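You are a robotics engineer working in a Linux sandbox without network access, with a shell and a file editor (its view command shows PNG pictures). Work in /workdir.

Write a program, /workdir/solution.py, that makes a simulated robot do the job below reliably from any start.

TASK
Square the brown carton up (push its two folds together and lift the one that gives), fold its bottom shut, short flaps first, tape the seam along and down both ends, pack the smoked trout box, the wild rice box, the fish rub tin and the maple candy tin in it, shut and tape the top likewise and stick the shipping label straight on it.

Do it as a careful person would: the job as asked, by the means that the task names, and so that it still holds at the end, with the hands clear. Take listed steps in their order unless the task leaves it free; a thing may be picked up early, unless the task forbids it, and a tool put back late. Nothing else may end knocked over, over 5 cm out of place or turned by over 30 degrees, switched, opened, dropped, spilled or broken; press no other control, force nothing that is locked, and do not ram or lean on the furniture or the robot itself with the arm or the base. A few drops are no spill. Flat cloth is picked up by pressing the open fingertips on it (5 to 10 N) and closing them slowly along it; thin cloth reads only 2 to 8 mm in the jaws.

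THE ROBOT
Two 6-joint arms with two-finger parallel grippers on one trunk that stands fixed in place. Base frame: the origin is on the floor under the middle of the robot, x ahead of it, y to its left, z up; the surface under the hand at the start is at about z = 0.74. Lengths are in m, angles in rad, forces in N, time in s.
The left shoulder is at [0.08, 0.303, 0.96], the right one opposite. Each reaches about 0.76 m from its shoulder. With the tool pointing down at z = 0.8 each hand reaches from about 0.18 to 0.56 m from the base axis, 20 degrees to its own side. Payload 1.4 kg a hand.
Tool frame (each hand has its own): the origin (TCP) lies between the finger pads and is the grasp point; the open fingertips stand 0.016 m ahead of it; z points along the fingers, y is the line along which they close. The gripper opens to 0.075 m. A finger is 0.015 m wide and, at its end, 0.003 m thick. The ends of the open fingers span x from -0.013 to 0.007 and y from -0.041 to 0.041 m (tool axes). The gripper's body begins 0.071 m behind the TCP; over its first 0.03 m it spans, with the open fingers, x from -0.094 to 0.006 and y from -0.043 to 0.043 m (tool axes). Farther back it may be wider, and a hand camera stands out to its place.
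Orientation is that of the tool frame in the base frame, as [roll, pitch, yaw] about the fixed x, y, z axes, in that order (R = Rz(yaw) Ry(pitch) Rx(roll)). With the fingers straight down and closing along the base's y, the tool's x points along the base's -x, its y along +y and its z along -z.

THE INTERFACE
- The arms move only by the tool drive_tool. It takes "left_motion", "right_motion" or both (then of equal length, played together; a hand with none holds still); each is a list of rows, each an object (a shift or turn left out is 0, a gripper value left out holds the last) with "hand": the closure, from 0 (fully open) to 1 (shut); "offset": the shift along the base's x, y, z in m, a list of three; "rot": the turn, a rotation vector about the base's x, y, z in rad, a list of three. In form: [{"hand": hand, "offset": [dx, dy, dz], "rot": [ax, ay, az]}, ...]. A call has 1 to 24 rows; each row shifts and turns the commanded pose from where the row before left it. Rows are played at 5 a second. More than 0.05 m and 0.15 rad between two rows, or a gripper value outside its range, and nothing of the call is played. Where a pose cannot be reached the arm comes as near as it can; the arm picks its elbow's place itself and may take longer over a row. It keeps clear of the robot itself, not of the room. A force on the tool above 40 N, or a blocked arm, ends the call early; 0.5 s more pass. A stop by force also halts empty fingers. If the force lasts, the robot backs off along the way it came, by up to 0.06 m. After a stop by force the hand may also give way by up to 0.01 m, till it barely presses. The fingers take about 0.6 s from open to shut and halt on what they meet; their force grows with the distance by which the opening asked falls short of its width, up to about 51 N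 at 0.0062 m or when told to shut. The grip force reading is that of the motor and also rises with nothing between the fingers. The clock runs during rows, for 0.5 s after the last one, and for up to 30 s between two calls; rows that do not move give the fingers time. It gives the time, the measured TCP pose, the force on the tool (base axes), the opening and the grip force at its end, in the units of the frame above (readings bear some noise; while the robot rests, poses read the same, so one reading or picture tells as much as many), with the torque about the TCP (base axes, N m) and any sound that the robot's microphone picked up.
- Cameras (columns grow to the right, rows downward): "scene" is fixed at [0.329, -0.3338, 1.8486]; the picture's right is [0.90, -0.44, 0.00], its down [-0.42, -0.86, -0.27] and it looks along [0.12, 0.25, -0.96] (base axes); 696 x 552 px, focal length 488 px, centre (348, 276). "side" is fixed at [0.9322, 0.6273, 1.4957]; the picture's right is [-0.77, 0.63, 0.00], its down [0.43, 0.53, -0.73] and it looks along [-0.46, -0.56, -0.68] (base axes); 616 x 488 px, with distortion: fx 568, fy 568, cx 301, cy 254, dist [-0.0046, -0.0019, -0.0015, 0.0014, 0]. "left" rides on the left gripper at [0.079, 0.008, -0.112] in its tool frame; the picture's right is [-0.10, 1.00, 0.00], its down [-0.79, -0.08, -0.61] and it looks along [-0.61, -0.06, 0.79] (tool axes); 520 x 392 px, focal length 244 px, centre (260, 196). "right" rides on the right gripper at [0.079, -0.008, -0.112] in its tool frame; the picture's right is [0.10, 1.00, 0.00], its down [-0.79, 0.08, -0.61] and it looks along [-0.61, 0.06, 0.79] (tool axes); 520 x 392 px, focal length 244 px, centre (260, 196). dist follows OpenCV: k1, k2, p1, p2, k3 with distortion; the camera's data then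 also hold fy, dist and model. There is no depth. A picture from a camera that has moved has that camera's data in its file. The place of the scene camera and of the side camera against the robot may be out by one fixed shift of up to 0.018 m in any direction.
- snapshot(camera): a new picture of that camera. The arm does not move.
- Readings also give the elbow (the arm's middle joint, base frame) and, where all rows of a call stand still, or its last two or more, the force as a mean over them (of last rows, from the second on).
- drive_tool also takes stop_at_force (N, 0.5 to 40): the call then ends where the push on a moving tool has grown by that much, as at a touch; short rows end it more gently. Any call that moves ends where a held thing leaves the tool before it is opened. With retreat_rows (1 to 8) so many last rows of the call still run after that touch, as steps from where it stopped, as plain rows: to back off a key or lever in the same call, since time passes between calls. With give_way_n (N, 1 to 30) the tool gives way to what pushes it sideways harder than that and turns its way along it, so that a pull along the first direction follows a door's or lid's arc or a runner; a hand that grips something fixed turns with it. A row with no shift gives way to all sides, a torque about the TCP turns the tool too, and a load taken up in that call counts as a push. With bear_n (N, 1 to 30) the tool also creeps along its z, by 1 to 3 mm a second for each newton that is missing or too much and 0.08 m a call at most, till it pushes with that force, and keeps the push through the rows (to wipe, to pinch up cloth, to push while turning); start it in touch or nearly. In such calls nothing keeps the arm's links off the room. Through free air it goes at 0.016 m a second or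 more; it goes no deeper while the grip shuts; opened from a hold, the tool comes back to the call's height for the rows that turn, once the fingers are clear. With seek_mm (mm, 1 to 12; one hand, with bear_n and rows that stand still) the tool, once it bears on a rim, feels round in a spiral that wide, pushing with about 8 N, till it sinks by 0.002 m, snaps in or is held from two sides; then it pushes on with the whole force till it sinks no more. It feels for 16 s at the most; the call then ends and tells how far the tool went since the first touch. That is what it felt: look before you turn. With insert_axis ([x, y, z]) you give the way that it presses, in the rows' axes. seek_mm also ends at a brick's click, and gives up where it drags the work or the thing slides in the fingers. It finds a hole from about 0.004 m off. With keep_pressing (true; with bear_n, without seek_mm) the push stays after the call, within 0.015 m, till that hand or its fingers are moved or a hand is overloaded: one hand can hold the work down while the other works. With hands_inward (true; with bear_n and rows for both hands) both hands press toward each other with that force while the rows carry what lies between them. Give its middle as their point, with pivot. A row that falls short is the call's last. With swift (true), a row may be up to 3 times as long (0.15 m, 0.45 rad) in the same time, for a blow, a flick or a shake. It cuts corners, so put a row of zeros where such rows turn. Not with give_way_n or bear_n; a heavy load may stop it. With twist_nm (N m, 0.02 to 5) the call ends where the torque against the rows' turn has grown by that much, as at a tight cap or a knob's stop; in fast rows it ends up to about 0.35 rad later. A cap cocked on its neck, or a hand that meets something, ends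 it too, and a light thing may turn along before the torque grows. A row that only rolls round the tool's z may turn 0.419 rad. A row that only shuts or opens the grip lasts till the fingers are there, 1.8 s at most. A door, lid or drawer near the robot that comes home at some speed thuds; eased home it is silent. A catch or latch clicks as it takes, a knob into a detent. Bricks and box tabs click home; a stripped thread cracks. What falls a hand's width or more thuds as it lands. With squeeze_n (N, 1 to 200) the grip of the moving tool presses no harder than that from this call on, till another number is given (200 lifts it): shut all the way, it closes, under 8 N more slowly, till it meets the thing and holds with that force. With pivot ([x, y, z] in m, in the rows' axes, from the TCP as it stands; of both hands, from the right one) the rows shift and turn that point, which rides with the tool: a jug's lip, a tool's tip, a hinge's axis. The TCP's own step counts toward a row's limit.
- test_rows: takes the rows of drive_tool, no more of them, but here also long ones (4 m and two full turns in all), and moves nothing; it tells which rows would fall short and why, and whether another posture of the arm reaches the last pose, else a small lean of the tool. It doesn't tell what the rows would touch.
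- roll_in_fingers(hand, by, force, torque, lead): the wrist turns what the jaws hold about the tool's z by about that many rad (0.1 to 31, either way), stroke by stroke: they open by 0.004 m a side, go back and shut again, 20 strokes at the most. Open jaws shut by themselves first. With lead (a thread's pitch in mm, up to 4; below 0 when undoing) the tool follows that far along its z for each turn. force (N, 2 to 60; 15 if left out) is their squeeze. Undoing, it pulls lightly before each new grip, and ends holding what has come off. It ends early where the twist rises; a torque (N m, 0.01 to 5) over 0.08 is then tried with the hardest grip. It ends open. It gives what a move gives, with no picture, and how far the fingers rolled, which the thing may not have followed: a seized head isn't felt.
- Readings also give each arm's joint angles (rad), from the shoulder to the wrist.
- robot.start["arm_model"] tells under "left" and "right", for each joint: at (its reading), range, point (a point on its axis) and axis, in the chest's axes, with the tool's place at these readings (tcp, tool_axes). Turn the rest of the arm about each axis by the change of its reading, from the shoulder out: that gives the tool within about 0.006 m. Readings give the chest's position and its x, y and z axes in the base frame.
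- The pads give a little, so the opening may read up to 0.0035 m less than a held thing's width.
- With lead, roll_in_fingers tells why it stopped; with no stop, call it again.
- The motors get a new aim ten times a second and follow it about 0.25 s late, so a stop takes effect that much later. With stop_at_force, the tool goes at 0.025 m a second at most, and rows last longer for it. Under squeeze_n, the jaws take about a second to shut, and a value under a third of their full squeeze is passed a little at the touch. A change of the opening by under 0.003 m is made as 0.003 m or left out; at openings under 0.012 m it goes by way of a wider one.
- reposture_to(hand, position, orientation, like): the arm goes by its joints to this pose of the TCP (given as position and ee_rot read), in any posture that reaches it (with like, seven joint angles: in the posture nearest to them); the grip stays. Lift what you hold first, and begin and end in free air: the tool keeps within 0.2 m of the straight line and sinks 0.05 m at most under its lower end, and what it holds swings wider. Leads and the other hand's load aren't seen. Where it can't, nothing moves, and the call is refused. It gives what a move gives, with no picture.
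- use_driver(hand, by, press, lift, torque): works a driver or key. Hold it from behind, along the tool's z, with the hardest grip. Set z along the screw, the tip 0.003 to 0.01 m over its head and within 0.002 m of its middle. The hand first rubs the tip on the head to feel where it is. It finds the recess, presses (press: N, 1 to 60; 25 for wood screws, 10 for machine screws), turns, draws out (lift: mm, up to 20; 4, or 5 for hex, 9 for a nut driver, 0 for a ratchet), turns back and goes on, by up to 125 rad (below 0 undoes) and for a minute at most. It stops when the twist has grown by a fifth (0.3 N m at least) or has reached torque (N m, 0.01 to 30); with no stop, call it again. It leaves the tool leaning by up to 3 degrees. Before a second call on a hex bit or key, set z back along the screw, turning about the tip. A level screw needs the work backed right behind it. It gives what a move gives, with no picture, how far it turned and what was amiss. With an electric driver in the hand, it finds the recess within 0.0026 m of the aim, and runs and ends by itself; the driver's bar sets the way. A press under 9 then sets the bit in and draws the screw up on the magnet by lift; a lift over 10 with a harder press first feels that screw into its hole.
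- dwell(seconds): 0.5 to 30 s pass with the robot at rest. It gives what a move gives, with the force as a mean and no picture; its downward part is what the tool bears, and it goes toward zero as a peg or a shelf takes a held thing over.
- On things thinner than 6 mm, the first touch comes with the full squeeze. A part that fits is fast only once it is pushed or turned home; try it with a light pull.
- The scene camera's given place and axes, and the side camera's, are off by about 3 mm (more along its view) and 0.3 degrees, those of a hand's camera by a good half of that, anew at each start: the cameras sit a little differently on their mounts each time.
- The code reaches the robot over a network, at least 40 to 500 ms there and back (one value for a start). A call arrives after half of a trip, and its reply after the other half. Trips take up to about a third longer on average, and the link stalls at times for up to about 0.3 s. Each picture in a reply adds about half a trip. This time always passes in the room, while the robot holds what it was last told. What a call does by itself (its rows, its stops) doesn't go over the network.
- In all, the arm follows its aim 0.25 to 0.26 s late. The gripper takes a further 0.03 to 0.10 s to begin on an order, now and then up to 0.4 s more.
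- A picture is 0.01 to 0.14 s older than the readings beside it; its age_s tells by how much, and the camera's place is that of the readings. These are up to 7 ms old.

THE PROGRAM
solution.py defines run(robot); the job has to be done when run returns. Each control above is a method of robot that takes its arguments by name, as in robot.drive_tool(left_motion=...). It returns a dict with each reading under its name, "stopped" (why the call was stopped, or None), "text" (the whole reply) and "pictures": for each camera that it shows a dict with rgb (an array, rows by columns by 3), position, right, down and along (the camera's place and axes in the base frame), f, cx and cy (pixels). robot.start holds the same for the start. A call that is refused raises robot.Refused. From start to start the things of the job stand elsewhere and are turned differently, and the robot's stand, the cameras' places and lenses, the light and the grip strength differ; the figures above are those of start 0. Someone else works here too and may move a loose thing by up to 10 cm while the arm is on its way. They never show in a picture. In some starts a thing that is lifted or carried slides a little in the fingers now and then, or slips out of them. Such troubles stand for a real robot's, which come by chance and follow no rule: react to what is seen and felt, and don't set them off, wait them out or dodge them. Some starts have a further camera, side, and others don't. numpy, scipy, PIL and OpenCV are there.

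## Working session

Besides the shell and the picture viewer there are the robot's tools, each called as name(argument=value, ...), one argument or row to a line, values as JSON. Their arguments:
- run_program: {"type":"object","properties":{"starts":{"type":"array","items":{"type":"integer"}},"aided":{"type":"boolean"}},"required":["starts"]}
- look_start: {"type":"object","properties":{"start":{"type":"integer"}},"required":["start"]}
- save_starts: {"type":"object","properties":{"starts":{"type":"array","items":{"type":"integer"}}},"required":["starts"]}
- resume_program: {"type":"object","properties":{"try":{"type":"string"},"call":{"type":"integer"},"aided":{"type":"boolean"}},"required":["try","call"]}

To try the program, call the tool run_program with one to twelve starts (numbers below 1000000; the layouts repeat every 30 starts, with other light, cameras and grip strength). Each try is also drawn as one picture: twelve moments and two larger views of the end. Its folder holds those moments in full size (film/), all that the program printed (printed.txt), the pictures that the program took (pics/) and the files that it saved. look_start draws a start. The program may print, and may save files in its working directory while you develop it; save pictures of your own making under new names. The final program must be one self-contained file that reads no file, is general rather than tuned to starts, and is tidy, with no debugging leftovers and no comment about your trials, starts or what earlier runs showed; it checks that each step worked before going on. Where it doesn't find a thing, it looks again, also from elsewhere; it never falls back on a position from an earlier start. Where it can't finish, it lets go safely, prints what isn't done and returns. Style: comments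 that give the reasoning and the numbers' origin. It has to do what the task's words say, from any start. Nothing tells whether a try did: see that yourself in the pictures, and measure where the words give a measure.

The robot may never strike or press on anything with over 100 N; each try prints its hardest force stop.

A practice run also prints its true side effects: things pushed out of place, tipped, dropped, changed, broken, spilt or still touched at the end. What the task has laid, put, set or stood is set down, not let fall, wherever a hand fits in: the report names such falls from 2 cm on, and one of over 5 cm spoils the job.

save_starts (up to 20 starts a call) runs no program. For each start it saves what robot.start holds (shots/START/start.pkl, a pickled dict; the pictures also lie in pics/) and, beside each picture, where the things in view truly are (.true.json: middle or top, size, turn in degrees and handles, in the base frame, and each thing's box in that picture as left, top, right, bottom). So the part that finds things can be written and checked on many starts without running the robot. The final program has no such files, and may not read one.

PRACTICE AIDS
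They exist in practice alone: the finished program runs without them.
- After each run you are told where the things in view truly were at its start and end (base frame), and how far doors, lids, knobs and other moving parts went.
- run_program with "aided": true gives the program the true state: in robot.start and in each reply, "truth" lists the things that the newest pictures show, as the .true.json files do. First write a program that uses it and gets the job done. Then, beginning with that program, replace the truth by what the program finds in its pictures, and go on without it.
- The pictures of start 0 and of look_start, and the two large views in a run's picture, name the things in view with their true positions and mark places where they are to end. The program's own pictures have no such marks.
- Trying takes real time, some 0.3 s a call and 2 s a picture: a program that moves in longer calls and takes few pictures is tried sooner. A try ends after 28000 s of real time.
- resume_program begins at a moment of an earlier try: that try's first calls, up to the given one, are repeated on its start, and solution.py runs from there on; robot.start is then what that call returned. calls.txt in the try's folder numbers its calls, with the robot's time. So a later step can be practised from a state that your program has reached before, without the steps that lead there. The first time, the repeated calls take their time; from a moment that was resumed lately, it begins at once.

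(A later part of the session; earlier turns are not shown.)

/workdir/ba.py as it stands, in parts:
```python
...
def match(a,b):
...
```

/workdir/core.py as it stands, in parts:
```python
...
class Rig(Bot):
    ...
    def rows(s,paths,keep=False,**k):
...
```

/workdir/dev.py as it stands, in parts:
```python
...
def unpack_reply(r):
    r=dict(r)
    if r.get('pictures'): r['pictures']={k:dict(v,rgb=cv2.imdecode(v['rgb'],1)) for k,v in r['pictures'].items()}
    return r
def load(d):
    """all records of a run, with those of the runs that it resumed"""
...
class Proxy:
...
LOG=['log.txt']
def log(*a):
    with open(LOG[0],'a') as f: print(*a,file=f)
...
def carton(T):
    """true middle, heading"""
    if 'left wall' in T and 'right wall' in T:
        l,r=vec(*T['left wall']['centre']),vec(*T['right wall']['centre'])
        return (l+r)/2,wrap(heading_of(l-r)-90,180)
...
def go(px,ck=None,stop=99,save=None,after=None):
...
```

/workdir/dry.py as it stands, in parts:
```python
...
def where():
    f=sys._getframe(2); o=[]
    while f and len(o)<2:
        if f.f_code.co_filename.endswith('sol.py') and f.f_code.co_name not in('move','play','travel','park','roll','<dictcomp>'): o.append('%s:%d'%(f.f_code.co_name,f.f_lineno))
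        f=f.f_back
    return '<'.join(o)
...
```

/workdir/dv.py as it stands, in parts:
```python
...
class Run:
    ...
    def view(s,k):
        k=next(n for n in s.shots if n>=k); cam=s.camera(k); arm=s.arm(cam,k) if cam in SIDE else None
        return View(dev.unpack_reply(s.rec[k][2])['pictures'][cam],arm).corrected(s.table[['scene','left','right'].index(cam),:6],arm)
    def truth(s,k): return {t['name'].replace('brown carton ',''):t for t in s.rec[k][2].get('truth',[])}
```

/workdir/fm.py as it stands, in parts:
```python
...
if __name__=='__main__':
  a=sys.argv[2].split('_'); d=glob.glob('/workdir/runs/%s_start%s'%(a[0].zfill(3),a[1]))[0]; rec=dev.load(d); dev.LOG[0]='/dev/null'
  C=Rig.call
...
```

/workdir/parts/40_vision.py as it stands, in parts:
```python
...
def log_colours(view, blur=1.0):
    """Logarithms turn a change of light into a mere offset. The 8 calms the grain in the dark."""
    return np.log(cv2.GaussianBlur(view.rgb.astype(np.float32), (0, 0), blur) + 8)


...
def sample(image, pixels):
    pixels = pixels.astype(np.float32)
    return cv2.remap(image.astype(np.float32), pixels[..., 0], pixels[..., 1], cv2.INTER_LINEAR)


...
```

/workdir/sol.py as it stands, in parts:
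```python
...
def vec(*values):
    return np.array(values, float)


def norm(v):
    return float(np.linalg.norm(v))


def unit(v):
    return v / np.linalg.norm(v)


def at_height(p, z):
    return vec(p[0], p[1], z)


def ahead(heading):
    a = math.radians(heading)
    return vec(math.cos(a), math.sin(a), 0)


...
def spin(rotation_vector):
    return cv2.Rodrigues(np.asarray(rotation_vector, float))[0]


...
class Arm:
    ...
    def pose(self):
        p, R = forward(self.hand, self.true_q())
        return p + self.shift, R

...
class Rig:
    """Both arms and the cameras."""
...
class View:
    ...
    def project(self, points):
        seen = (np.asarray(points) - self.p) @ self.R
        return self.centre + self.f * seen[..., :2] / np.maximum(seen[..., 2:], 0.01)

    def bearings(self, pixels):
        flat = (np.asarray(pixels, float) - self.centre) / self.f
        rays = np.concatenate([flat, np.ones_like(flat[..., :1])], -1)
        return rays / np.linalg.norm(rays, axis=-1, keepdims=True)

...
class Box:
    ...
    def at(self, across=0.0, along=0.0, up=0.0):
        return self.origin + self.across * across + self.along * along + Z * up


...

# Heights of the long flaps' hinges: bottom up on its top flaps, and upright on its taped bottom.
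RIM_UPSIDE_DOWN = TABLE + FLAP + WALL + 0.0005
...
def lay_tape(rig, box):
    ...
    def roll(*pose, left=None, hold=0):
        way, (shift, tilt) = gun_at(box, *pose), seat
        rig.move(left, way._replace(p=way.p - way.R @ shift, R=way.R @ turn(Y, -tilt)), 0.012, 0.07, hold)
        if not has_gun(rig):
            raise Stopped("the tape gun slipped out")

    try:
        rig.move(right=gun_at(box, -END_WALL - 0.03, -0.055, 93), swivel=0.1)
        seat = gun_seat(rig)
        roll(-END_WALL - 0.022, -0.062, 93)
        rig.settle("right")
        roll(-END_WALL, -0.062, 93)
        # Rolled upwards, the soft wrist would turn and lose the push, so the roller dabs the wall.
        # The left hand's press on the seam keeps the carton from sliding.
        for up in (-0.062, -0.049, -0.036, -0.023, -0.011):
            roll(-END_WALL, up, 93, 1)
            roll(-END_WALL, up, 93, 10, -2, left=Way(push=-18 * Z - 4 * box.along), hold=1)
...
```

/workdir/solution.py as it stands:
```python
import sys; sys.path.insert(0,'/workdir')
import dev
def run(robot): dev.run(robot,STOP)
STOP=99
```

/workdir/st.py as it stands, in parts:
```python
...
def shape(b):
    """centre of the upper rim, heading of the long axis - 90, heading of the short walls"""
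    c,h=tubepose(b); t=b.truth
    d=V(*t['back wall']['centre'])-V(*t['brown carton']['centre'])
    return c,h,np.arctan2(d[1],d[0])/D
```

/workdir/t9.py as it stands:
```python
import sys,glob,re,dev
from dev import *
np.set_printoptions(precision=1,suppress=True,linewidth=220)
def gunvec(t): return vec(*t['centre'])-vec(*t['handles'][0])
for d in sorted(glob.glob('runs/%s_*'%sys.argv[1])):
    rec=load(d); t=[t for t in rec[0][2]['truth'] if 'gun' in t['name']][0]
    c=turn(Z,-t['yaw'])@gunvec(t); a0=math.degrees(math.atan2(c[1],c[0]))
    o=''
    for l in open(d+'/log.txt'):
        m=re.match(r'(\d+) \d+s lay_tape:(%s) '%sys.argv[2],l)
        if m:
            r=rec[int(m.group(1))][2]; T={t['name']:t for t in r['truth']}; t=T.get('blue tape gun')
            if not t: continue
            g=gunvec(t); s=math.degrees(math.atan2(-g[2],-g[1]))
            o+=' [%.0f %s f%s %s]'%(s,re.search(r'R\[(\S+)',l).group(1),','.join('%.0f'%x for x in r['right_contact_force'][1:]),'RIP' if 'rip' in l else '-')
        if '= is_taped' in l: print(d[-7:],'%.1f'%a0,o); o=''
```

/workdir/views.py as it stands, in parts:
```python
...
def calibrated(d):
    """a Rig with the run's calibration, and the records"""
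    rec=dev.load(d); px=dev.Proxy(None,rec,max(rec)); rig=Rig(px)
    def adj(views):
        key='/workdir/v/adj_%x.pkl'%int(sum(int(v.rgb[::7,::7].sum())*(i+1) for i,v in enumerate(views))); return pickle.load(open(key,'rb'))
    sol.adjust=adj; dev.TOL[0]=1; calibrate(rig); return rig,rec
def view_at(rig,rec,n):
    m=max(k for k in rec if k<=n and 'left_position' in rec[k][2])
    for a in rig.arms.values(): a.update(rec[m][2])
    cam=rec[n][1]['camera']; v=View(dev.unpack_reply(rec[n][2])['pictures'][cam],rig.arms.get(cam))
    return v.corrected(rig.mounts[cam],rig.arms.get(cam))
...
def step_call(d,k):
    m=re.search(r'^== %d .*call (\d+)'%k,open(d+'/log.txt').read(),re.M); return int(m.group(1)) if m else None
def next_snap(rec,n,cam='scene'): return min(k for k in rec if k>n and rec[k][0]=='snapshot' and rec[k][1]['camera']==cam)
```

```bash
cd /workdir && sed -i "s/rec=load(d); t=\[t for t in rec\[0\]\[2\]\['truth'\] if 'gun' in t\['name'\]\]\[0\]/rec=load(d)/; s/^    c=turn(Z,-t.*/    a0=0/" t9.py && ./py t9.py 095 1777; ./py - <<'E'
import dev
from dev import *
rec=load('runs/095_start13')
for n in (531,532,533,536):
    print(n,rec[n][2]['text'][:400].replace('\n',' | '))
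print([t for t in rec[532][2]['truth'] if 'gun' in t['name'] or 'top flap' in t['name']])
E
```

```text
_start1 0.0  [64 -1,1,-2 f-1,6 RIP] [63 0,-5,-3 f-3,3 -] [62 1,-5,-3 f-3,3 RIP]
_start1 0.0  [63 -2,0,-4 f1,6 RIP] [63 -1,-5,-4 f-3,4 -] [62 -2,-4,-5 f-4,6 RIP]
start10 0.0  [63 0,1,-6 f-0,6 -] [63 1,-3,-6 f-2,1 RIP] [63 0,-3,-6 f-4,3 RIP]
start10 0.0  [64 -1,1,-6 f-0,6 RIP] [63 -2,-2,-6 f-2,3 RIP] [63 -2,-1,-6 f-3,4 RIP]
start13 0.0  [65 2,-5,-4 f-1,6 RIP] [64 1,-7,-4 f-2,5 RIP] [63 1,-9,-5 f-3,2 RIP]
start13 0.0  [66 -2,-5,-2 f-0,7 -] [65 -1,-9,-3 f-3,3 -] [64 -2,-10,-3 f-3,3 -]
start13 0.0  [66 -1,-5,-2 f-1,7 -] [65 -1,-8,-2 f-2,4 -] [65 -1,-9,-2 f-3,3 -]
start13 0.0  [66 -2,-5,-2 f-1,6 -] [65 -1,-8,-2 f-4,4 -] [64 -2,-9,-2 f-3,5 -]
start15 0.0  [63 -3,0,-6 f-0,7 RIP] [62 0,-4,-6 f-3,4 RIP] [62 -1,-4,-6 f-3,4 RIP]
_start4 0.0  [64 -2,-3,-6 f-1,6 -] [63 -1,-5,-6 f-3,4 RIP] [63 -1,-7,-6 f-3,4 RIP]
_start4 0.0  [64 1,1,-6 f-0,7 RIP] [64 1,-3,-6 f-2,3 RIP] [63 0,-4,-6 f-3,4 -]
_start6 0.0  [63 1,1,-6 f-1,6 RIP] [63 1,-2,-6 f-2,2 RIP] [63 -1,-1,-5 f-2,4 RIP]
_start6 0.0  [64 -2,0,-5 f-1,6 RIP] [63 -1,-4,-5 f-4,2 RIP] [64 -3,-2,-6 f-3,6 RIP]
_start7 0.0  [63 0,1,-6 f-1,7 RIP] [63 -2,-3,-7 f-3,3 RIP] [62 -2,-3,-7 f-1,6 RIP]
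_start7 0.0  [62 -2,1,-14 f-0,6 -] [62 -2,-3,-14 f-3,2 -] [61 -1,-2,-14 f-2,2 -]
_start7 0.0  [63 -2,2,-7 f-0,8 RIP] [62 0,-4,-7 f-2,2 -] [62 -2,-4,-8 f-3,3 RIP]
531 time: 1095.5 | left_position: [0.4308, -0.039, 0.8615] | left_ee_rot: [3.114, 0.702, 1.59] | left_contact_force: [-3.4, 2.2, 17.3] | left_wrist_torque: [-0.02, -0.06, 0.01] | left_grip_width: 0.0546 | left_grasp_force: 0.1 | left_joint angles: [0.628, 0.649, 0.0, 1.518, 0.48, 1.049, -0.78] | left_elbow: [0.2051, 0.1941, 1.1701] | right_position: [0.4305, -0.1924, 1.0486] | right_ee_rot: [-1.441, 1.326, -1.417] | right_
532 time: 1097.0 | left_position: [0.4308, -0.039, 0.8615] | left_ee_rot: [3.114, 0.702, 1.59] | left_contact_force: [-2.5, 2.3, 16.8] | left_wrist_torque: [-0.04, -0.06, -0.04] | left_grip_width: 0.0546 | left_grasp_force: 0.0 | left_joint angles: [0.628, 0.649, 0.0, 1.518, 0.48, 1.049, -0.78] | left_elbow: [0.2051, 0.1941, 1.1701] | right_position: [0.4309, -0.1709, 1.0483] | right_ee_rot: [-1.456, 1.319, -1.438] | right
533 time: 1098.5 | left_position: [0.4308, -0.039, 0.8615] | left_ee_rot: [3.114, 0.702, 1.59] | left_contact_force: [-3.1, 2.7, 17.3] | left_wrist_torque: [-0.01, -0.11, -0.03] | left_grip_width: 0.0546 | left_grasp_force: 0.0 | left_joint angles: [0.628, 0.649, 0.0, 1.518, 0.48, 1.049, -0.78] | left_elbow: [0.2051, 0.1941, 1.1701] | right_position: [0.4283, -0.142, 1.0476] | right_ee_rot: [-1.459, 1.311, -1.44] | right_c
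536 time: 1109.0 | left_position: [0.432, 0.4217, 1.1001] | left_ee_rot: [3.059, 0.807, 2.906] | left_contact_force: [-1.1, -2.6, -2.6] | left_wrist_torque: [0.06, -0.06, -0.06] | left_grip_width: 0.0 | left_grasp_force: 40.3 | left_joint angles: [-0.429, 0.005, 0.0, 1.492, 0.916, 1.182, -0.48] | left_elbow: [0.079, 0.3091, 1.224] | right_position: [0.4242, -0.0183, 1.037] | right_ee_rot: [-1.508, 1.059, -1.489] | right_co
[{'name': 'brown carton left top flap', 'centre': [0.443, -0.038, 0.839], 'handles': [[0.444, -0.07, 0.839]], 'moves': 'turns', 'axis': [1.0, 0.02, 0.0], 'pivot': [0.442, 0.003, 0.839], 'now': 90.1, 'shut_open': [90.0, 0.0]}, {'name': 'blue tape gun', 'centre': [0.436, -0.201, 1.006], 'size': [0.307, 0.125, 0.058], 'yaw': -90.0, 'tilt': 90, 'foot_top_z': [0.841, 1.17], 'handles': [[0.436, -0.16, 1.092]]}, {'name': 'brown carton back top flap', 'centre': [0.407, -0.108, 0.843], 'handles': [[0.439, -0.107, 0.843]], 'moves': 'turns', 'axis': [-0.05, 1.0, 0.0], 'pivot': [0.366, -0.11, 0.843], 'now': 90.3, 'shut_open': [90.0, 0.0]}, {'name': 'brown carton front top flap', 'centre': [0.489, -0.109, 0.843], 'handles': [[0.457, -0.111, 0.843]], 'moves': 'turns', 'axis': [0.05, -1.0, 0.0], 'pivot': [0.53, -0.107, 0.843], 'now': 90.3, 'shut_open': [90.0, 0.0]}, {'name': 'brown carton right top flap', 'centre': [0.453, -0.18, 0.837], 'handles': [[0.452, -0.148, 0.835]], 'moves': 'turns', 'axis': [-1.0, -0.02, 0.0], 'pivot': [0.454, -0.22, 0.839], 'now': 93.5, 'shut_open': [90.0, 0.0]}]
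```

```bash
cd /workdir && cat > t9.py <<'E'
# true lateral offset of the roller from the seam at the pressing waypoints
import sys,glob,re,dev
from dev import *
def line_of(txt): return [i+1 for i,l in enumerate(open('sol.py')) if txt in l]
def gunframe(t):
    h=vec(*t['handles'][0]); g=vec(*t['centre'])-h
    return h,g
for d in sorted(glob.glob('runs/%s_*'%sys.argv[1])):
    rec=load(d); o=''; T={}; n0=0; est=''; last=None
    for l in open(d+'/log.txt'):
        m=re.match(r'(\d+) \d+s lay_tape:(\d+) ',l)
        f=re.search(r'= fit_carton \((\S+) h(\S+)',l)
        if f: est=(vec(*eval(f.group(1)),0)/1e3,float(f.group(2)))
        if m and m.group(2) in sys.argv[2:]:
            n=int(m.group(1))
            for k in range(n0,n+1):
                for t in rec[k][2].get('truth',[]): T[t['name'].replace('brown carton ','')]=t
            n0=n
            c,hd=carton(T); h,g=gunframe(T['blue tape gun']); ac=ahead(hd)
            off=(h-c)@ac+(g@ac)*0.238/0.094
            if m.group(2)!=last: o+=' |'
            if not o.strip(' |'): o='est %d h%.1f '%(1e3*(est[0]-c)@ac,est[1]-hd)
            last=m.group(2)
            o+=' %d%s'%(off*1e3,'r' if 'rip' in l else '')
        if '= is_taped' in l: print(d[-7:],o,l.split()[-1]); o=''
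E
./py t9.py 095 1770 1777 1782 1783 1793 1794
```

```text
_start1 est -14 h-5.2  -32 -38r -36r -37 -40r | -38r -36 -32r | -26r | -13r | -12r | -13 True
_start1 est -2 h0.2  -2r -6r -7r -4r -4r | -8r -9 -8r | -7r | -3r | -4r | -5r True
start10 est -2 h0.4  0 0r 0 0r -4r | -4 -5r -5r | -3r | -3r | -5r | -7r True
start10 est -1 h-0.5  -1r 2r 0r -2r -4r | -6r -5r -7r | -4r | 0r | 0r | -1r True
start13 est -5 h0.8  -3 -5r -8r -5r -4 | -7r -10r -9r | -6r | -3r | 0r | 0r True
start13 est -5 h-0.2  -10r -13r -13r -14r -18r | -18 -19 -19 | -13r | -9r | -9 | -10r False
start13 est -5 h-0.4  -11r -14r -13r -13r -13 | -18 -17 -18 | -11r | -9r | -9 | -10r False
start13 est -5 h-0.4  -16r -12r -12r -11r -10 | -16 -15 -18 | -15r | -10r | -9r | -10r False
start15 est 0 h0.7  -2r -4 -4r -4r -5 | -9r -9r -9r | -6r | -3r | -9r | -13r True
_start4 est -2 h1.6  5r 1r 3r 2r -7r | -6 -4r -5r | -1r | 0r | -2r | -5r True
_start4 est -1 h-0.1  -1r -1r 0r -3r -8r | -3r -3r -6 | 0r | 4r | 0r | -1r True
_start6 est -10 h-3.1  -18r -20r -21r -21r -24r | -25r -23r -23r | -17r | -8r | -7r | -7r True
_start6 est -2 h-0.5  -5r -4r -2r -6r -3 | -10r -10r -9r | -5r | -1r | -1r | -1r True
_start7 est -3 h1.5  2 1r 0r -2r 0r | -4r -7r -7r | -7r | -8r | -16 | -17 False
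_start7 est -5 h1.4  81 78 75 75 60 | 67 67 67 | 68 | 71 | 60 | 62 False
_start7 est -5 h0.9  0r -1r -2r -2r -13r | -9r -8 -10r | -9r | -6r | -15 | -16 False
```

```bash
cd /workdir && cat rp.py views.py | head -60; cp sol.py old/sol095.py
```

```text
# rp.py RUN[_startS] [N]: replay offline with the current sol.py up to the first changed call (or N); prepares resume/S.pkl; log in v/rp.log
import dev,sys,glob,pickle,os
a=sys.argv[1].split('_'); d=glob.glob('/workdir/runs/%s_start%s'%(a[0].zfill(3),a[1] if a[1:] else '*'))[0]; s=d.split('_start')[1]
rec=dev.load(d); N=int(sys.argv[2]) if sys.argv[2:] else max(rec)
if sys.argv[3:]: dev.TOL[0]=float(sys.argv[3])
dev.LOG[0]='/workdir/v/rp%s.log'%s; open(dev.LOG[0],'w'); ck='/workdir/resume/ck%s.pkl'%s
if os.path.exists(ck): os.remove(ck)
px=dev.Proxy(None,rec,N)
try: dev.go(px,save=ck); print('program ended at',px.n)
except dev.Diverged:
    import traceback; print('stops in',' '.join('%s:%d'%(f.name,f.lineno) for f in traceback.extract_tb(sys.exc_info()[2]) if f.filename.endswith('sol.py')))
pickle.dump((d,px.n,ck if os.path.exists(ck) else None),open('/workdir/resume/%s.pkl'%s,'wb')); print(os.path.basename(d),'n',px.n,'of',max(rec),'-> resume call',rec[px.n][2].get('real',px.n))
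# views.py RUN[_S] pattern: replay with the recorded replies (no comparison) is not possible after changes, so rebuild calibrated views from the log's calibration
import dev,sys,glob,re,pickle,os
from sol import *
import sol
def calibrated(d):
    """a Rig with the run's calibration, and the records"""
    rec=dev.load(d); px=dev.Proxy(None,rec,max(rec)); rig=Rig(px)
    def adj(views):
        key='/workdir/v/adj_%x.pkl'%int(sum(int(v.rgb[::7,::7].sum())*(i+1) for i,v in enumerate(views))); return pickle.load(open(key,'rb'))
    sol.adjust=adj; dev.TOL[0]=1; calibrate(rig); return rig,rec
def view_at(rig,rec,n):
    m=max(k for k in rec if k<=n and 'left_position' in rec[k][2])
    for a in rig.arms.values(): a.update(rec[m][2])
    cam=rec[n][1]['camera']; v=View(dev.unpack_reply(rec[n][2])['pictures'][cam],rig.arms.get(cam))
    return v.corrected(rig.mounts[cam],rig.arms.get(cam))
def truth_at(rec,n): return {t['name'].replace('brown carton ',''):t for t in rec[n][2].get('truth',[])}
def step_call(d,k):
    m=re.search(r'^== %d .*call (\d+)'%k,open(d+'/log.txt').read(),re.M); return int(m.group(1)) if m else None
def next_snap(rec,n,cam='scene'): return min(k for k in rec if k>n and rec[k][0]=='snapshot' and rec[k][1]['camera']==cam)
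```

```bash
cd /workdir && cat > t10.py <<'E'
# replay a run; at each move of lay_tape print estimated and true lateral offset of the roller from the seam
import dev,sys,glob,pickle,os
from dev import *
d=sys.argv[1]; rec=dev.load(d); dev.LOG[0]='/dev/null'
px=dev.Proxy(None,rec,max(rec)); ALL={}
N=px.note
def note(r):
    N(r)
    for t in r.get('truth',[]): ALL[t['name'].replace('brown carton ','')]=t
px.note=note
M=Rig.move; out=[]
def wrapped(self,*a,**k):
    h0=len(px.heard); r=M(self,*a,**k); f=sys._getframe(1)
    while f and f.f_code.co_name!='lay_tape': f=f.f_back
    if f and 'blue tape gun' in px.truth:
        box=f.f_locals['box']; e='top' if box.origin[2]<.88 else 'bottom'
        A,B=ALL['front %s flap'%e],ALL['back %s flap'%e]
        c=(vec(*A['centre'])+vec(*B['centre']))/2; ac=unit(at_height(vec(*A['pivot'])-vec(*B['pivot']),0)); ax=vec(*A['axis']); ac=vec(ax[1],-ax[0],0); ac=unit(ac*np.sign(ac[0]))
        ac=unit(at_height(vec(*A['centre'])-vec(*B['centre']),0))*0+ac
        t=px.truth['blue tape gun']; h=vec(*t['handles'][0]); g=vec(*t['centre'])-h
        p,R=self.right.pose(); est=p+R@self.right.contact
        true=(h-c)@ac+(g@ac)*0.238/0.094
        out.append((f.f_lineno,1e3*(est-box.origin)@box.across,1e3*true,1e3*(box.at(0,(est-box.origin)@box.along)-c)@ac,1e3*((h+g*0.055/0.094-p)@ac),math.degrees(math.asin(g@ac/0.094)-math.asin(R[:,0]@ac)),'rip' in px.heard[h0:]))
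    return r
Rig.move=wrapped
try: dev.go(px)
except dev.Diverged: pass
pickle.dump(out,open('v/lat_%s.pkl'%d.split('/')[-1],'wb'))
E
for s in 1 4 6 7 10 13 15; do ./py t10.py runs/095_start$s & done; wait; ./py - <<'E'
import pickle,glob,numpy as np
for f in sorted(glob.glob('v/lat_095*')):
    o=pickle.load(open(f,'rb')); strips=[]
    for r in o:
        if not strips or r[0]<strips[-1][-1][0]-5: strips.append([])
        strips[-1].append(r)
    for s in strips:
        print(f[10:-4].ljust(9),end='')
        for lines in((1770,),(1775,),(1777,),(1782,1783),(1787,),(1793,1794)):
            a=np.array([r[1:6] for r in s if r[0] in lines])
            print('| e%3d T%3d b%3d s%3d a%4.1f'%tuple(a.mean(0)) if len(a) else '|',end='')
        print()
E
```

```text
start1   | e -5 T -5 b -1 s -7 a 2.8| e -4 T -7 b -2 s -9 a 2.9| e -4 T-10 b -2 s -9 a 1.8| e -3 T -8 b -3 s -5 a 1.3| e -3 T -7 b -4 s -1 a 0.7| e -4 T-13 b -6 s -5 a 0.4
start1   | e -5 T -5 b -2 s -3 a 2.1| e -5 T -7 b -2 s -5 a 2.0| e -6 T -9 b -2 s -5 a 1.6| e -5 T -5 b -2 s -2 a 1.5| e -4 T -3 b -2 s  1 a 0.6| e -3 T -5 b -2 s -1 a 0.7
start10  | e-10 T  0 b -1 s -1 a 3.6| e -8 T -4 b -2 s -3 a 2.8| e -9 T -5 b -2 s -2 a 2.6| e -6 T -2 b -2 s  0 a 2.3| e -5 T -4 b -3 s  0 a 1.2| e -3 T -6 b -3 s -2 a 0.8
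start10  | e-13 T -2 b -3 s  2 a 3.5| e -9 T -4 b -3 s  0 a 2.6| e-10 T -7 b -3 s  0 a 2.1| e -9 T -2 b -1 s  1 a 2.0| e -3 T  5 b  0 s  4 a 1.6| e -4 T  0 b  0 s  1 a 1.1
start13  | e -3 T -5 b -2 s -7 a 2.6| e -1 T -6 b -3 s -8 a 2.1| e -3 T -9 b -3 s -7 a 1.6| e  0 T -5 b -5 s -4 a 1.2| e  7 T -1 b -5 s -2 a 0.1| e  9 T  0 b -6 s -4 a 0.5
start13  | e -8 T-14 b -6 s -5 a 1.3| e -3 T-13 b -6 s -6 a 1.1| e -6 T-19 b -6 s -6 a-0.1| e -2 T-11 b -5 s -2 a-0.3| e -3 T -9 b -5 s  2 a-0.9| e  0 T-10 b -5 s -1 a-1.2
start13  | e -3 T-13 b -6 s -5 a 1.1| e -5 T-16 b -6 s -6 a 0.8| e -5 T-18 b -6 s -6 a 0.2| e -2 T-10 b -5 s -2 a 0.2| e -4 T-10 b -4 s  1 a-0.8| e  0 T-10 b -4 s -1 a-1.0
start13  | e -5 T-14 b -7 s -5 a 1.5| e -6 T-18 b -7 s -6 a 0.8| e -5 T-18 b -7 s -6 a 0.6| e -3 T-12 b -5 s -2 a-0.1| e -6 T-11 b -4 s  1 a-0.4| e -1 T-10 b -4 s -2 a-0.4
start15  | e -6 T -4 b  1 s -7 a 2.5| e -2 T -4 b  0 s -9 a 2.2| e -6 T -9 b  0 s -8 a 1.6| e -2 T -4 b  0 s -6 a 1.4| e -3 T -5 b -1 s -2 a 0.6| e -3 T-10 b -2 s -5 a 0.2
start4   | e -6 T -2 b -2 s -2 a 2.2| e -1 T -5 b -2 s -4 a 0.8| e -3 T -8 b -2 s -3 a 0.3| e  0 T -1 b -3 s  0 a 0.6| e  1 T  0 b -4 s  3 a-0.2| e  2 T -3 b -4 s -1 a-0.2
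start4   | e -7 T -3 b -2 s  0 a 1.9| e -2 T -2 b -2 s -1 a 1.4| e -3 T -5 b -2 s -1 a 0.7| e -1 T  1 b -1 s  2 a 0.7| e  1 T  5 b  0 s  4 a 0.2| e -2 T  0 b -1 s  1 a 0.5
start6   | e -3 T -1 b -1 s -6 a 3.0| e  0 T  0 b -2 s -8 a 3.0| e -2 T -7 b -2 s -8 a 1.9| e  0 T -6 b -5 s -6 a 1.6| e  4 T -5 b -6 s -3 a 0.2| e  3 T -8 b -6 s -8 a 0.6
start6   | e -2 T -5 b -3 s -4 a 2.0| e -3 T -4 b -3 s -5 a 2.3| e -5 T-11 b -3 s -6 a 1.4| e -2 T -3 b -1 s -4 a 1.7| e  5 T  5 b  0 s -1 a 0.6| e  3 T  0 b -1 s -4 a 0.6
start7   | e -5 T -2 b -2 s -5 a 3.1| e -4 T -5 b -3 s -7 a 2.8| e -6 T -9 b -4 s -6 a 2.3| e -4 T -8 b -5 s -5 a 1.9| e -6 T-13 b -6 s -3 a 0.8| e -6 T-16 b -6 s -6 a 0.7
start7   | e-10 T 73 b -3 s  5 a26.0| e -7 T 73 b -3 s  4 a25.9| e-11 T 66 b -4 s  4 a24.7| e -7 T 70 b -5 s  5 a25.0| e -8 T 65 b -7 s  8 a23.8| e-10 T 60 b -7 s  4 a23.5
start7   | e -9 T -3 b -3 s -3 a 3.5| e -5 T -4 b -4 s -5 a 3.4| e -8 T-10 b -4 s -5 a 2.4| e -6 T -7 b -3 s -4 a 2.2| e -8 T-11 b -5 s -1 a 1.3| e -8 T-16 b -5 s -5 a 0.8
```

```bash
cd /workdir && grep "= gun_seat" runs/095_*/log.txt | sed 's/runs.095_start//; s/.log.txt//; s/= gun_seat//' | cut -c1-100; ./py - <<'E'
import dev,re,cv2,numpy as np
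ims=[]
for s,k in((1,0),(7,0),(7,2),(13,0),(15,1),(6,0)):
    d='runs/095_start%d'%s; rec=dev.load(d)
    n=[int(l.split()[0]) for l in open(d+'/log.txt') if '= gun_seat' in l][k]
    ims.append(dev.unpack_reply(rec[n][2])['pictures']['right']['rgb'][...,::-1])
cv2.imwrite('v/m.png',np.vstack([np.hstack(ims[:3]),np.hstack(ims[3:])]))
E
```

```text
1:278   ((0 0 0) 0) T h -57,1,-10 tilt -2.5
1:309   ((0 0 0) 0) T h -57,-4,-4 tilt -0.5
1:535   ((0 0 0) 0) T h -59,1,-5 tilt -2.2
1:565   ((0 0 0) 0) T h -60,-4,0 tilt -0.5
10:241   ((0.00124 -0 -0.00409) -2.49) T h -60,1,-4 tilt -3.5
10:272   ((0.00257 0 -0.00255) -0.824) T h -59,-2,0 tilt -0.9
10:491   ((0.00781 -0 -0.00285) -2.08) T h -54,0,2 tilt -2.9
10:522   ((0.00846 0 -0.00103) -0.379) T h -53,-2,3 tilt -0.9
13:242   ((0 0 0) 0) T h -60,1,-10 tilt -2.5
13:273   ((0.00369 0 -0.0105) -0.927) T h -56,-6,-2 tilt -0.1
13:509   ((0 0 0) 0) T h -59,1,-6 tilt -1.7
13:540   ((0 0 0) 0) T h -54,-6,3 tilt 1.0
13:586   ((0 0 0) 0) T h -58,1,-6 tilt -1.1
13:617   ((0 0 0) 0) T h -54,-6,2 tilt 0.7
13:663   ((0 0 0) 0) T h -58,1,-7 tilt -1.8
13:694   ((0 0 0) 0) T h -54,-6,1 tilt 0.3
15:215   ((0 0 0) 0) T h -62,3,-9 tilt -2.1
15:246   ((0 0 0) 0) T h -61,-2,-3 tilt 0.0
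4:242   ((0.00328 0 -0.00703) -1.38) T h -59,4,-4 tilt -1.1
4:274   ((0.00438 0 -0.0058) -0.112) T h -58,-5,2 tilt -0.4
4:505   ((0.00277 0 -0.00782) -2.3) T h -58,3,-1 tilt -2.0
4:536   ((0.00328 0 -0.00642) -1.04) T h -60,-4,4 tilt 0.1
6:234   ((-0.0028 0 -0.014) -3.39) T h -64,0,-9 tilt -2.7
6:266   ((-0.00188 0 -0.0112) -0.743) T h -60,-4,-7 tilt -1.1
6:498   ((-0.00306 0 -0.0138) -3.73) T h -64,0,-5 tilt -2.2
6:528   ((-0.00189 0 -0.0113) -1.3) T h -61,-4,-4 tilt -0.6
7:252   ((0 0 0) 0) T h -63,4,-7 tilt -2.8
7:283   ((0 0 0) 0) T h -61,-2,-4 tilt -0.8
7:337   ((0 0 0) 0) T h -56,3,-17 tilt -26.0
7:369   ((0 0 0) 0) T h -57,-1,-15 tilt -24.0
7:421   ((0 0 0) 0) T h -63,3,-6 tilt -2.4
7:453   ((0 0 0) 0) T h -62,-1,-3 tilt -0.8
```

View /workdir/v/m.png

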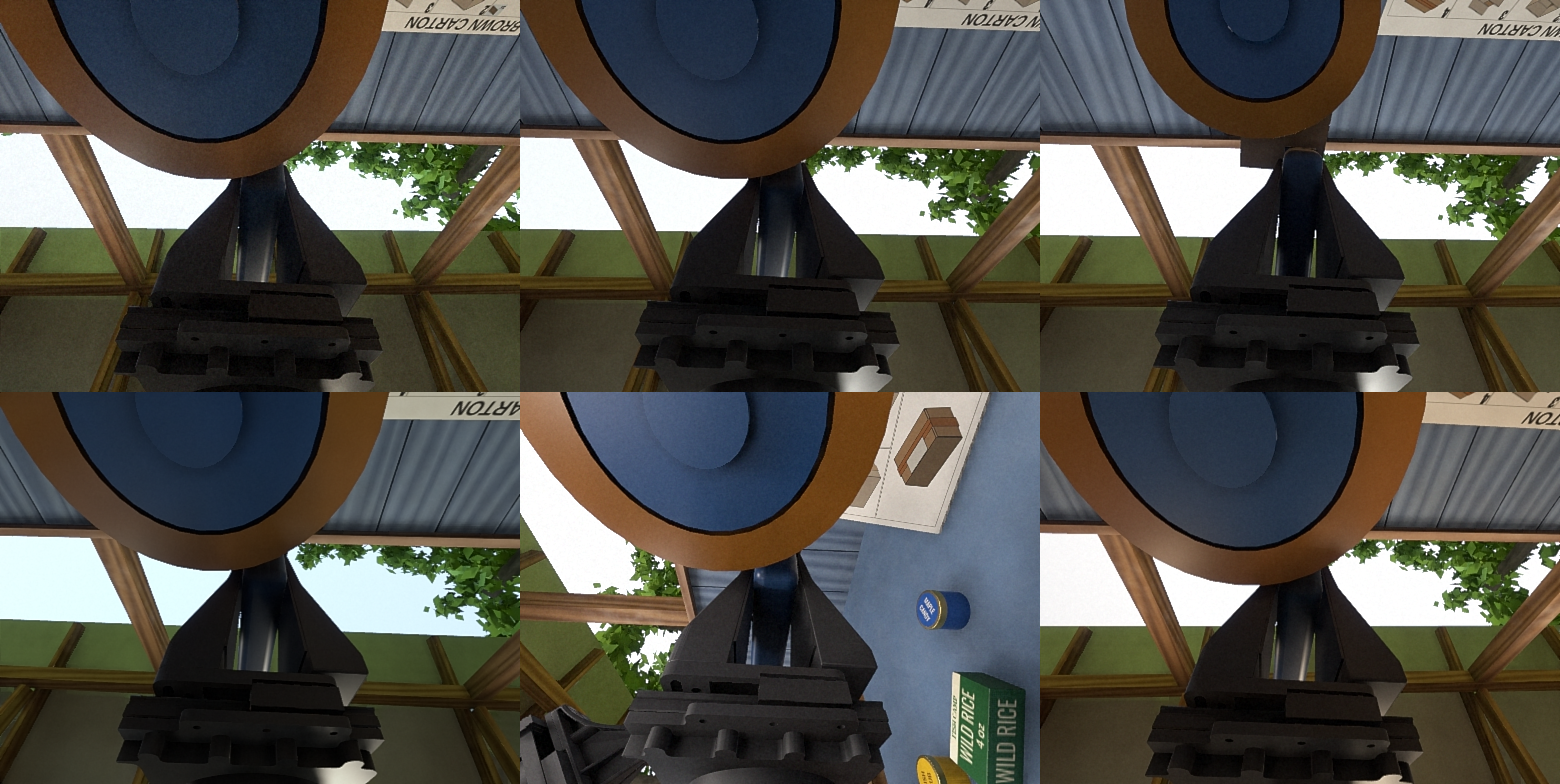

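```bash
cd /workdir && grep -n "def sample" -A12 parts/40_vision.py; grep -n "def log_colours" -A5 parts/40_vision.py; cat > t4.py <<'E'
from views import *
np.set_printoptions(precision=1,suppress=True,linewidth=220)
CORE,CORE_RADIUS=vec(0.0725,-0.026,-0.023),0.034
def seat(view,p,R):
    logs=log_colours(view)
    # rays from a point on the hub
    seed=view.project(p+R@(CORE-X*0.005))
    seed[1]=max(seed[1],5)
    angles=np.radians(np.arange(4,177,3))
    pixels=seed+np.stack([np.cos(angles),np.sin(angles)],-1)[:,None]*np.arange(0,260,.5)[:,None]
    along=sample(logs,pixels)
    warm=along[...,0]-along[...,2]
    first=np.argmax(warm>0.3,1)
    dark=along.max(-1)
    k=np.arange(dark.shape[1])
    idx=np.argmin(np.where((k<=first[:,None]+4)&(k>first[:,None]-30),dark,99),1)
    rim=pixels[np.arange(len(idx)),idx]
    def misses(x):
        axes=R@spin(Y*x[3])
        eye,rays=(view.p-p)@axes-CORE-x[:3],view.bearings(rim)@view.R.T@axes
        return np.linalg.norm(eye[:2]-eye[2]*rays[:,:2]/rays[:,2:],axis=1)-CORE_RADIUS
    fit=optimize.least_squares(misses,np.zeros(4),x_scale=(.001,.001,.001,.01),loss='cauchy',f_scale=3e-4)
    return fit,rim,seed
ims=[];rows=[]
for s in (1,4,6,7,10,13,15):
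    d='runs/095_start%d'%s; rig,rec=calibrated(d)
    o=pickle.load(open('v/lat_095_start%d.pkl'%s,'rb')); strips=[]
    for r in o:
        if not strips or r[0]<strips[-1][-1][0]-5: strips.append([])
        strips[-1].append(r)
    for i,l in enumerate([l for l in open(d+'/log.txt') if '= gun_seat' in l]):
        n=int(l.split()[0]); v=view_at(rig,rec,n); p,R=rig.right.pose(); fit,rim,seed=seat(v,p,R)
        a=np.array([r[1:6] for r in strips[i//2] if r[0] in((1777,) if i%2==0 else(1793,1794))]).mean(0)
        est=fit.x[2]*1e3-183*math.sin(fit.x[3])
        print(s,n,fit.x[:3]*1e3,'%.1f'%math.degrees(fit.x[3]),'res %.2f %.2f'%(np.median(abs(fit.fun))*1e3,np.mean(abs(fit.fun)<5e-4)),l.split(' T ')[1].strip(),'| est %.1f true %.1f'%(est,a[1]-a[0]-a[2]))
        rows.append((i%2,fit.x[2]*1e3,-183*math.sin(fit.x[3]),a[1]-a[0]-a[2],s))
        im=v.rgb[...,::-1].copy()
        for q in list(rim)+[seed]: cv2.circle(im,tuple(int(x) for x in q),1,(0,255,255),-1)
        ims.append(im[:200])
pickle.dump(rows,open('v/seat.pkl','wb'))
E
./py t4.py
```

```text
59:def sample(image, pixels):
60-    pixels = pixels.astype(np.float32)
61-    return cv2.remap(image.astype(np.float32), pixels[..., 0], pixels[..., 1], cv2.INTER_LINEAR)
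62-
63-
64-def block(half_x, half_y, bottom, top):
65-    return np.array(list(itertools.product((-half_x, half_x), (-half_y, half_y), (bottom, top))))
66-
67-
68-def drum(radius, bottom, top):
69-    return np.array([at_height(ahead(a) * radius, z) for a in range(0, 360, 24) for z in (bottom, top)])
70-
71-
22:def log_colours(view, blur=1.0):
23-    """Logarithms turn a change of light into a mere offset. The 8 calms the grain in the dark."""
24-    return np.log(cv2.GaussianBlur(view.rgb.astype(np.float32), (0, 0), blur) + 8)
25-
26-
27-class Colours:
1 278 [  3.3  -0.5 -11.5] -1.7 res 0.06 1.00 h -57,1,-10 tilt -2.5 | est -6.0 true -3.1
1 309 [  3.8   1.7 -11.8] -1.9 res 0.06 1.00 h -57,-4,-4 tilt -0.5 | est -5.8 true -3.4
1 535 [  1.9  -0.2 -10.9] -2.0 res 0.05 1.00 h -59,1,-5 tilt -2.2 | est -4.7 true -0.5
1 565 [ 2.7  1.  -9.8] -1.2 res 0.06 1.00 h -60,-4,0 tilt -0.5 | est -5.8 true 0.6
4 242 [ 3.8  0.3 -6.9] -0.3 res 0.06 1.00 h -59,4,-4 tilt -1.1 | est -6.1 true -2.3
4 274 [ 3.8  2.  -9.1] -1.8 res 0.06 1.00 h -58,-5,2 tilt -0.4 | est -3.4 true -1.6
4 505 [ 3.4  0.1 -6.2] -0.2 res 0.06 1.00 h -58,3,-1 tilt -2.0 | est -5.5 true 0.4
4 536 [ 3.1  2.1 -7.7] -1.2 res 0.06 1.00 h -60,-4,4 tilt 0.1 | est -3.8 true 3.0
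6 234 [ -1.9   0.  -11.4] -0.5 res 0.06 1.00 h -64,0,-9 tilt -2.7 | est -9.7 true -1.5
6 266 [ -2.3   1.4 -13.2] -1.6 res 0.05 1.00 h -60,-4,-7 tilt -1.1 | est -8.0 true -5.8
6 498 [ -2.2   0.5 -11.6] -1.2 res 0.06 1.00 h -64,0,-5 tilt -2.2 | est -7.9 true -2.2
6 528 [ -2.2   1.7 -12.5] -1.6 res 0.05 1.00 h -61,-4,-4 tilt -0.6 | est -7.4 true -2.5
7 252 [ -0.9  -0.7 -11. ] -1.7 res 0.06 1.00 h -63,4,-7 tilt -2.8 | est -5.4 true 1.1
7 283 [ -0.1  -0.2 -10.3] -1.0 res 0.04 1.00 h -61,-2,-4 tilt -0.8 | est -7.1 true -3.6
7 337 [ 1.8  0.2 -0.4] -22.6 res 0.06 1.00 h -56,3,-17 tilt -26.0 | est 69.7 true 82.8
7 369 [ 0.6 -0.1 -0.2] -22.5 res 0.05 1.00 h -57,-1,-15 tilt -24.0 | est 69.8 true 78.6
7 421 [-0.8 -0.  -9.6] -1.8 res 0.05 1.00 h -63,3,-6 tilt -2.4 | est -3.7 true 3.0
7 453 [-0.7  0.4 -8.3] -0.8 res 0.07 1.00 h -62,-1,-3 tilt -0.8 | est -5.8 true -2.5
10 241 [ 1.7 -0.1 -3.3] -0.8 res 0.06 1.00 h -60,1,-4 tilt -3.5 | est -0.6 true 6.1
10 272 [ 2.2  1.1 -5.1] -1.9 res 0.07 1.00 h -59,-2,0 tilt -0.9 | est 0.9 true 0.2
10 491 [ 8.4 -0.1 -0.2] 0.7 res 0.05 1.00 h -54,0,2 tilt -2.9 | est -2.5 true 6.4
10 522 [ 8.   0.9 -4.5] -2.0 res 0.07 1.00 h -53,-2,3 tilt -0.9 | est 1.8 true 5.2
13 242 [  3.1  -0.2 -10. ] -0.3 res 0.05 1.00 h -60,1,-10 tilt -2.5 | est -9.1 true -2.5
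13 273 [  3.4   1.6 -12.3] -1.6 res 0.04 1.00 h -56,-6,-2 tilt -0.1 | est -7.3 true -3.0
13 509 [  4.9  -0.4 -11.4] -0.9 res 0.06 1.00 h -59,1,-6 tilt -1.7 | est -8.7 true -6.8
13 540 [  5.2   1.1 -11.8] -1.1 res 0.07 1.00 h -54,-6,3 tilt 1.0 | est -8.4 true -5.6
13 586 [ 6.1  0.1 -9.9] 0.6 res 0.05 1.00 h -58,1,-6 tilt -1.1 | est -11.7 true -6.4
13 617 [  5.4   1.2 -11.7] -1.0 res 0.06 1.00 h -54,-6,2 tilt 0.7 | est -8.6 true -5.3
13 663 [ 5.7 -0.4 -9.3] 0.7 res 0.07 1.00 h -58,1,-7 tilt -1.8 | est -11.5 true -5.6
13 694 [  5.5   1.  -11.8] -0.9 res 0.06 1.00 h -54,-6,1 tilt 0.3 | est -8.9 true -4.1
15 215 [ -0.   -0.5 -12.8] -2.2 res 0.06 1.00 h -62,3,-9 tilt -2.1 | est -5.7 true -3.1
15 246 [  1.3   0.2 -11.1] -0.7 res 0.03 1.00 h -61,-2,-3 tilt 0.0 | est -8.8 true -5.0
```

```bash
cd /workdir && cat parts/45* parts/88* parts/90*
```

```text
def carton_evidence(view):
    """Card in any light counts for the carton and bare table against it; the rest may hide either."""
    colours = Colours(view)
    return np.where(colours.table, -1.0, colours.tan * table_in_view(view, colours))


def lying_tube(slant):
    """Squared up and still lying; slant is the short walls' angle from the table."""
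    foot = block(FLAT_HALF[0], HALF_L + 0.002, 0, 0)
    return [np.vstack([foot, foot + turn(X, -slant) @ Y * -2 * HALF_W + Z * 0.004])]


def standing(rim, angles, skew=0.0):
    """The walls up to the rim, and the near, far, right and left flaps, folded in by angles."""
    sides = ((-X, HALF_W, HALF_L), (X, HALF_W, HALF_L), (-Y, HALF_L, HALF_W), (Y, HALF_L, HALF_W))
    solids = []
    for (out, distance, half), angle in zip(sides, angles):
        hinge = out * (distance + 0.001) + np.outer((-half, half), np.cross(Z, out)) + Z * (rim - TABLE)
        a = math.radians(angle)
        solids.append(np.vstack([hinge, hinge * (1, 1, 0)]))
        solids.append(np.vstack([hinge, hinge + FLAP * (Z * math.cos(a) - out * math.sin(a))]))
    if rim < TABLE + WALL + FLAP / 2:  # upright, it has its bottom
        solids.append(block(HALF_W, HALF_L, 0, 0.008))
    return [solid + np.outer(solid[:, 0], Y) * math.radians(skew) for solid in solids]


def shut(top):
    return [block(HALF_W + 0.002, HALF_L + 0.002, 0, top - TABLE)]


def fit_carton(view, shape, guess, extras=(), spreads=(), reach=0.12):
    """Fit shape(*extras) near the guess. Each extra may stray by about its spread.

    Returns the place, the extras, and the share of the outline that is card less that which is table.
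    """
    evidence = cv2.GaussianBlur(carton_evidence(view).astype(np.float32), (0, 0), 1.0)
    pixel = norm(view.p - guess.p) / view.f

    def score(x):
        strain = (((x[3:] - np.array(extras)) / spreads) ** 2).sum() if extras else 0
        return covered(view, evidence, placed(shape(*x[3:]), *x[:3])) * pixel ** 2 - 2e-5 * strain

    shifts = np.arange(-reach, reach + 0.001, 0.03)
    starts = [vec(guess.p[0] + dx, guess.p[1] + dy, guess.heading, *extras) for dx in shifts for dy in shifts]
    x, _ = climb(score, max(starts, key=score), (0.012, 0.012, 6, *spreads), halvings=6)
    return Place(vec(*x[:2], TABLE), x[2]), x[3:], share(view, evidence, placed(shape(*x[3:]), *x[:3]))


def lookout_over(hand, p):
    """A pose, above all that stands on the table, from which the hand's camera sees p."""
    out = at_height(p - shoulder(hand), 0)
    reach = np.clip(norm(out) - 0.08, 0.2, 0.36)
    pitch = math.degrees(math.atan2(norm(out) - reach, 1.0 - TABLE))
    return Way(at_height(shoulder(hand) + unit(out) * reach, 1.0), down(heading_of(out), pitch), 0)


def find(rig, what, spot, hand, near=(), view=None):
    """Look from above; failing that, with the hand's camera, where it was and over its side."""
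    found = spot(view or rig.look())
    others = [vec(x, y * SIDE[hand], TABLE) for x, y in ((0.45, 0.45), (0.3, 0.35), (0.6, 0.3), (0.35, 0.6))]
    for p in [*near, *others]:
        if not found:
            rig.travel(**{hand: rig.arms[hand].swing(lookout_over(hand, p)) + [Way(), Way()]})
            found = spot(rig.look(hand))
    rig.park(hand)
    if not found:
        raise Failed(f"the {what} is nowhere to be seen")
    return found


def still_there(rig, shape, place, camera="scene"):
    """Whatever hides part of a thing, bare table shows in its outline only if it was moved.

    Glare can look like table, so a place at which the thing was then found again is trusted.
    """
    if any(norm(place.p - p) < 0.006 for p in rig.doubted):
        return True
    view = rig.look(camera)
    if share(view, Colours(view).table, put(shape, place)) < 0.12:
        return True
    rig.doubted.append(place.p)
    return False


# ---------------------------------------------------------------- the label

def label_tool(p, heading, dip):
    """Fingertips at p, one over the other, pointing along the heading; the camera is to their left."""
    R = frame(turn(ahead(heading + 90), dip) @ ahead(heading), ahead(heading + 90))
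    return Way(tip_at(p, R), R)


def take_label(rig):
    """Pinch the end that stands 24 mm out of the feeder, as flatly as the arm can, and draw it off."""
    arm = rig.right
    for _ in range(3):
        rig.park("right")
        label = find(rig, "shipping label", spot_label, "right")
        along = ahead(label.heading)
        end = at_height(label.p, LABEL_HEIGHT) - along * 0.038
        dip = max(range(40, 71, 5), key=lambda dip: min(0.1, arm.margin(*label_tool(end, label.heading, dip)[:2])))
        p, R = label_tool(end, label.heading, dip)[:2]
        ready = p - R[:, 2] * 0.06
        rig.travel(right=arm.swing(arm.raised(ready + Z * 0.08, R, closure(0.04))) + [arm.raised(ready, R)])
        rig.settle("right")
        seen = spot_label(rig.look("right"))
        if not seen or norm(seen.p - label.p) < 0.012:
            rig.move(right=Way(p, R), step=0.012)
            rig.settle("right")
            # Its glue side sticks to the lower finger, so the hand rises as that finger comes in.
            rig.move(right=[Way(p + Z * up, R, grip) for up, grip in ((0.004, 0.7), (0.008, 0.85), (0.012, 1))], hold=3)
            rig.move(right=[arm.raised(p - along * back + Z * up, R) for back, up in ((0.02, 0.025), (0.03, 0.06), (0.03, 0.14))], step=0.012)
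            return
        rig.move(right=arm.rise(0.98))
    raise Failed("the shipping label could not be taken")


def paper_on(view, top):
    """The pixels over the carton's top that are pale, and not the colour of card or tape."""
    colours = Colours(view)
    window, mask = outline(view, top)
    over = np.zeros(colours.tan.shape, bool)
    over[window] = mask > 0.5
    return over & ~colours.tan & (colours.light > 0)


def is_labelled(view, bare, place, top):
    """The paper that is new since the top was bare has the label's size, and lies in line with the seam."""
    lid = put(shut(top), place)
    shape = [block(0.057, 0.038, top - TABLE, top - TABLE)]
    paper = cv2.morphologyEx(paper_on(view, lid).astype(np.uint8), cv2.MORPH_CLOSE, np.ones((7, 7), np.uint8)) > 0
    label = fit_shape(view, np.where(paper, ~bare, -1), shape, lambda _: place.p - ahead(place.heading) * 0.03, range(0, 180, 15))
    return share(view, paper, put(shape, label)) > 0.8 and abs(wrap(label.heading - place.heading - 90, 180)) < 10


def stick_label(rig, bench):
    """On the near flap, along the seam, as the leaflet shows it."""
    top, across = RIM_UPRIGHT + CARD, -0.034

    def see():
        bench.carton = see_shut(rig, bench.carton, top)
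        return Box(bench.carton, top), put(shut(top), bench.carton)

    def held(along, up, dip=25):
        return label_tool(box.at(across, along, up), box.heading + 90, dip)

    rig.park(*SIDE)
    box, lid = see()
    bare = paper_on(rig.look(), lid)  # glare on the tape
    for _ in range(3):
        take_label(rig)
        rig.travel(right=rig.right.swing(held(-0.1, 0.13, 35), held(-0.035, 0.09)))
        if not still_there(rig, shut(top), bench.carton):
            box, lid = see()
            rig.move(right=held(-0.035, 0.09))
        # It is too thin to be felt in the jaws. Hanging from them, it hides a tenth of the top.
        view = rig.look()
        if share(view, paper_on(view, lid) & ~bare, lid) > 0.03:
            break
    else:
        raise Failed("the shipping label did not come off its feeder")
    rig.settle("right")
    # Its free end lands first. The lower finger's rib keeps the held end 15 mm up.
    rig.move(right=[held(-0.03, 0.06), held(-0.035, 0.045), held(-0.04, 0.03), held(-0.043, 0.015)], step=0.008)
    rig.move(left=rig.left.swing(LEFT_WAITS) + fingertip_way_in(box) + [fingertip(box, across, 0.028, 0.03)], step=0.035)
    rig.settle("left")
    rig.move(left=[fingertip(box, across, 0.028, 0), fingertip(box, across, 0.028, 0, 8)], step=0.012)
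    rig.move(right=Way(grip=closure(0.011)))
    rig.move(right=[held(-0.055, 0.014), held(-0.085, 0.016), held(-0.115, 0.03)], step=0.008)
    rig.travel(right=rig.right.rise(0.98))
    rig.park("right")
    for along in (0.003, -0.022, -0.045, 0.05):
        rig.move(left=[Way(push=ZERO), Way(rig.left.p + Z * 0.015), fingertip(box, across, along, 0.015),
                       fingertip(box, across, along, 0), fingertip(box, across, along, 0, 6)], step=0.015, hold=2)
    rig.move(left=[Way(push=ZERO)] + fingertip_way_in(box)[::-1], step=0.035)
    rig.park("left")
    if not is_labelled(rig.look(), bare, bench.carton, top):
        raise Failed("the shipping label is not straight on the carton")


def put_gun_back(rig, bench):
    """The carton now stands near where the gun lay, so it is first pushed to the left."""
    top = RIM_UPRIGHT + CARD
    rig.park(*SIDE)
    box = Box(see_shut(rig, bench.carton, top), TABLE + 0.05)
    R = down(box.heading + 90, 30)
    way = max(solid[:, 1].max() for solid in put(GUN_PLAN, bench.gun_home)) + 0.05 + HALF_L - box.origin[1]

    def pusher(along, up=0.0):
        return Way(tip_at(box.at(0, -HALF_L - 0.012 + along, up), R), R, 0)

    if way > 0:
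        rig.travel(right=rig.right.swing(pusher(-0.03, 0.16)) + [pusher(-0.03)])
        rig.move(right=pusher(way + 0.02), step=0.012)
        rig.move(right=[pusher(way - 0.02), rig.right.raised(*pusher(way - 0.04, 0.16)[:2])])
    move_gun(rig, bench, bench.gun_home)


# ---------------------------------------------------------------- the job

STEPS = (("lay the tape gun ready", lay_gun_ready), ("make room", clear_table),
         ("square the carton up", square_up), ("stand it bottom up", stand_up),
         ("fold its bottom shut", shut_bottom), ("tape its bottom", tape_bottom),
         ("turn it upright", turn_over), ("pack the goods", pack),
         ("fold its top shut", shut_top), ("tape its top", tape_top),
         ("stick the label on", stick_label), ("put the tape gun back", put_gun_back))


def withdraw(rig):
    """Set down what a hand still carries where it was taken, and bring both hands clear."""
    for hand, arm in rig.arms.items():
        try:
            if arm.origin:
                rig.move(**{hand: arm.rise(1.05)})
                set_down(rig, hand, *arm.origin, 0.075)
            else:
                let_go(rig, hand, max(arm.opening, 0.03))
                rig.move(**{hand: arm.rise(1.05)})
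            rig.park(hand)
        except Failed as trouble:
            print(f"The {hand} hand could not be brought clear: {trouble}.")


def run(robot):
    rig, done = Rig(robot), 0
    try:
        bench = survey(rig)
        for _, step in STEPS:
            step(rig, bench)
            done += 1
        rig.park(*SIDE)
        print("The carton is packed, taped and labelled.")
    except Exception as trouble:  # whatever it was, the hands are not left holding things
        print(f"Stopped because {trouble}. Not done: {'; '.join(name for name, _ in STEPS[done:])}.")
        withdraw(rig)
```

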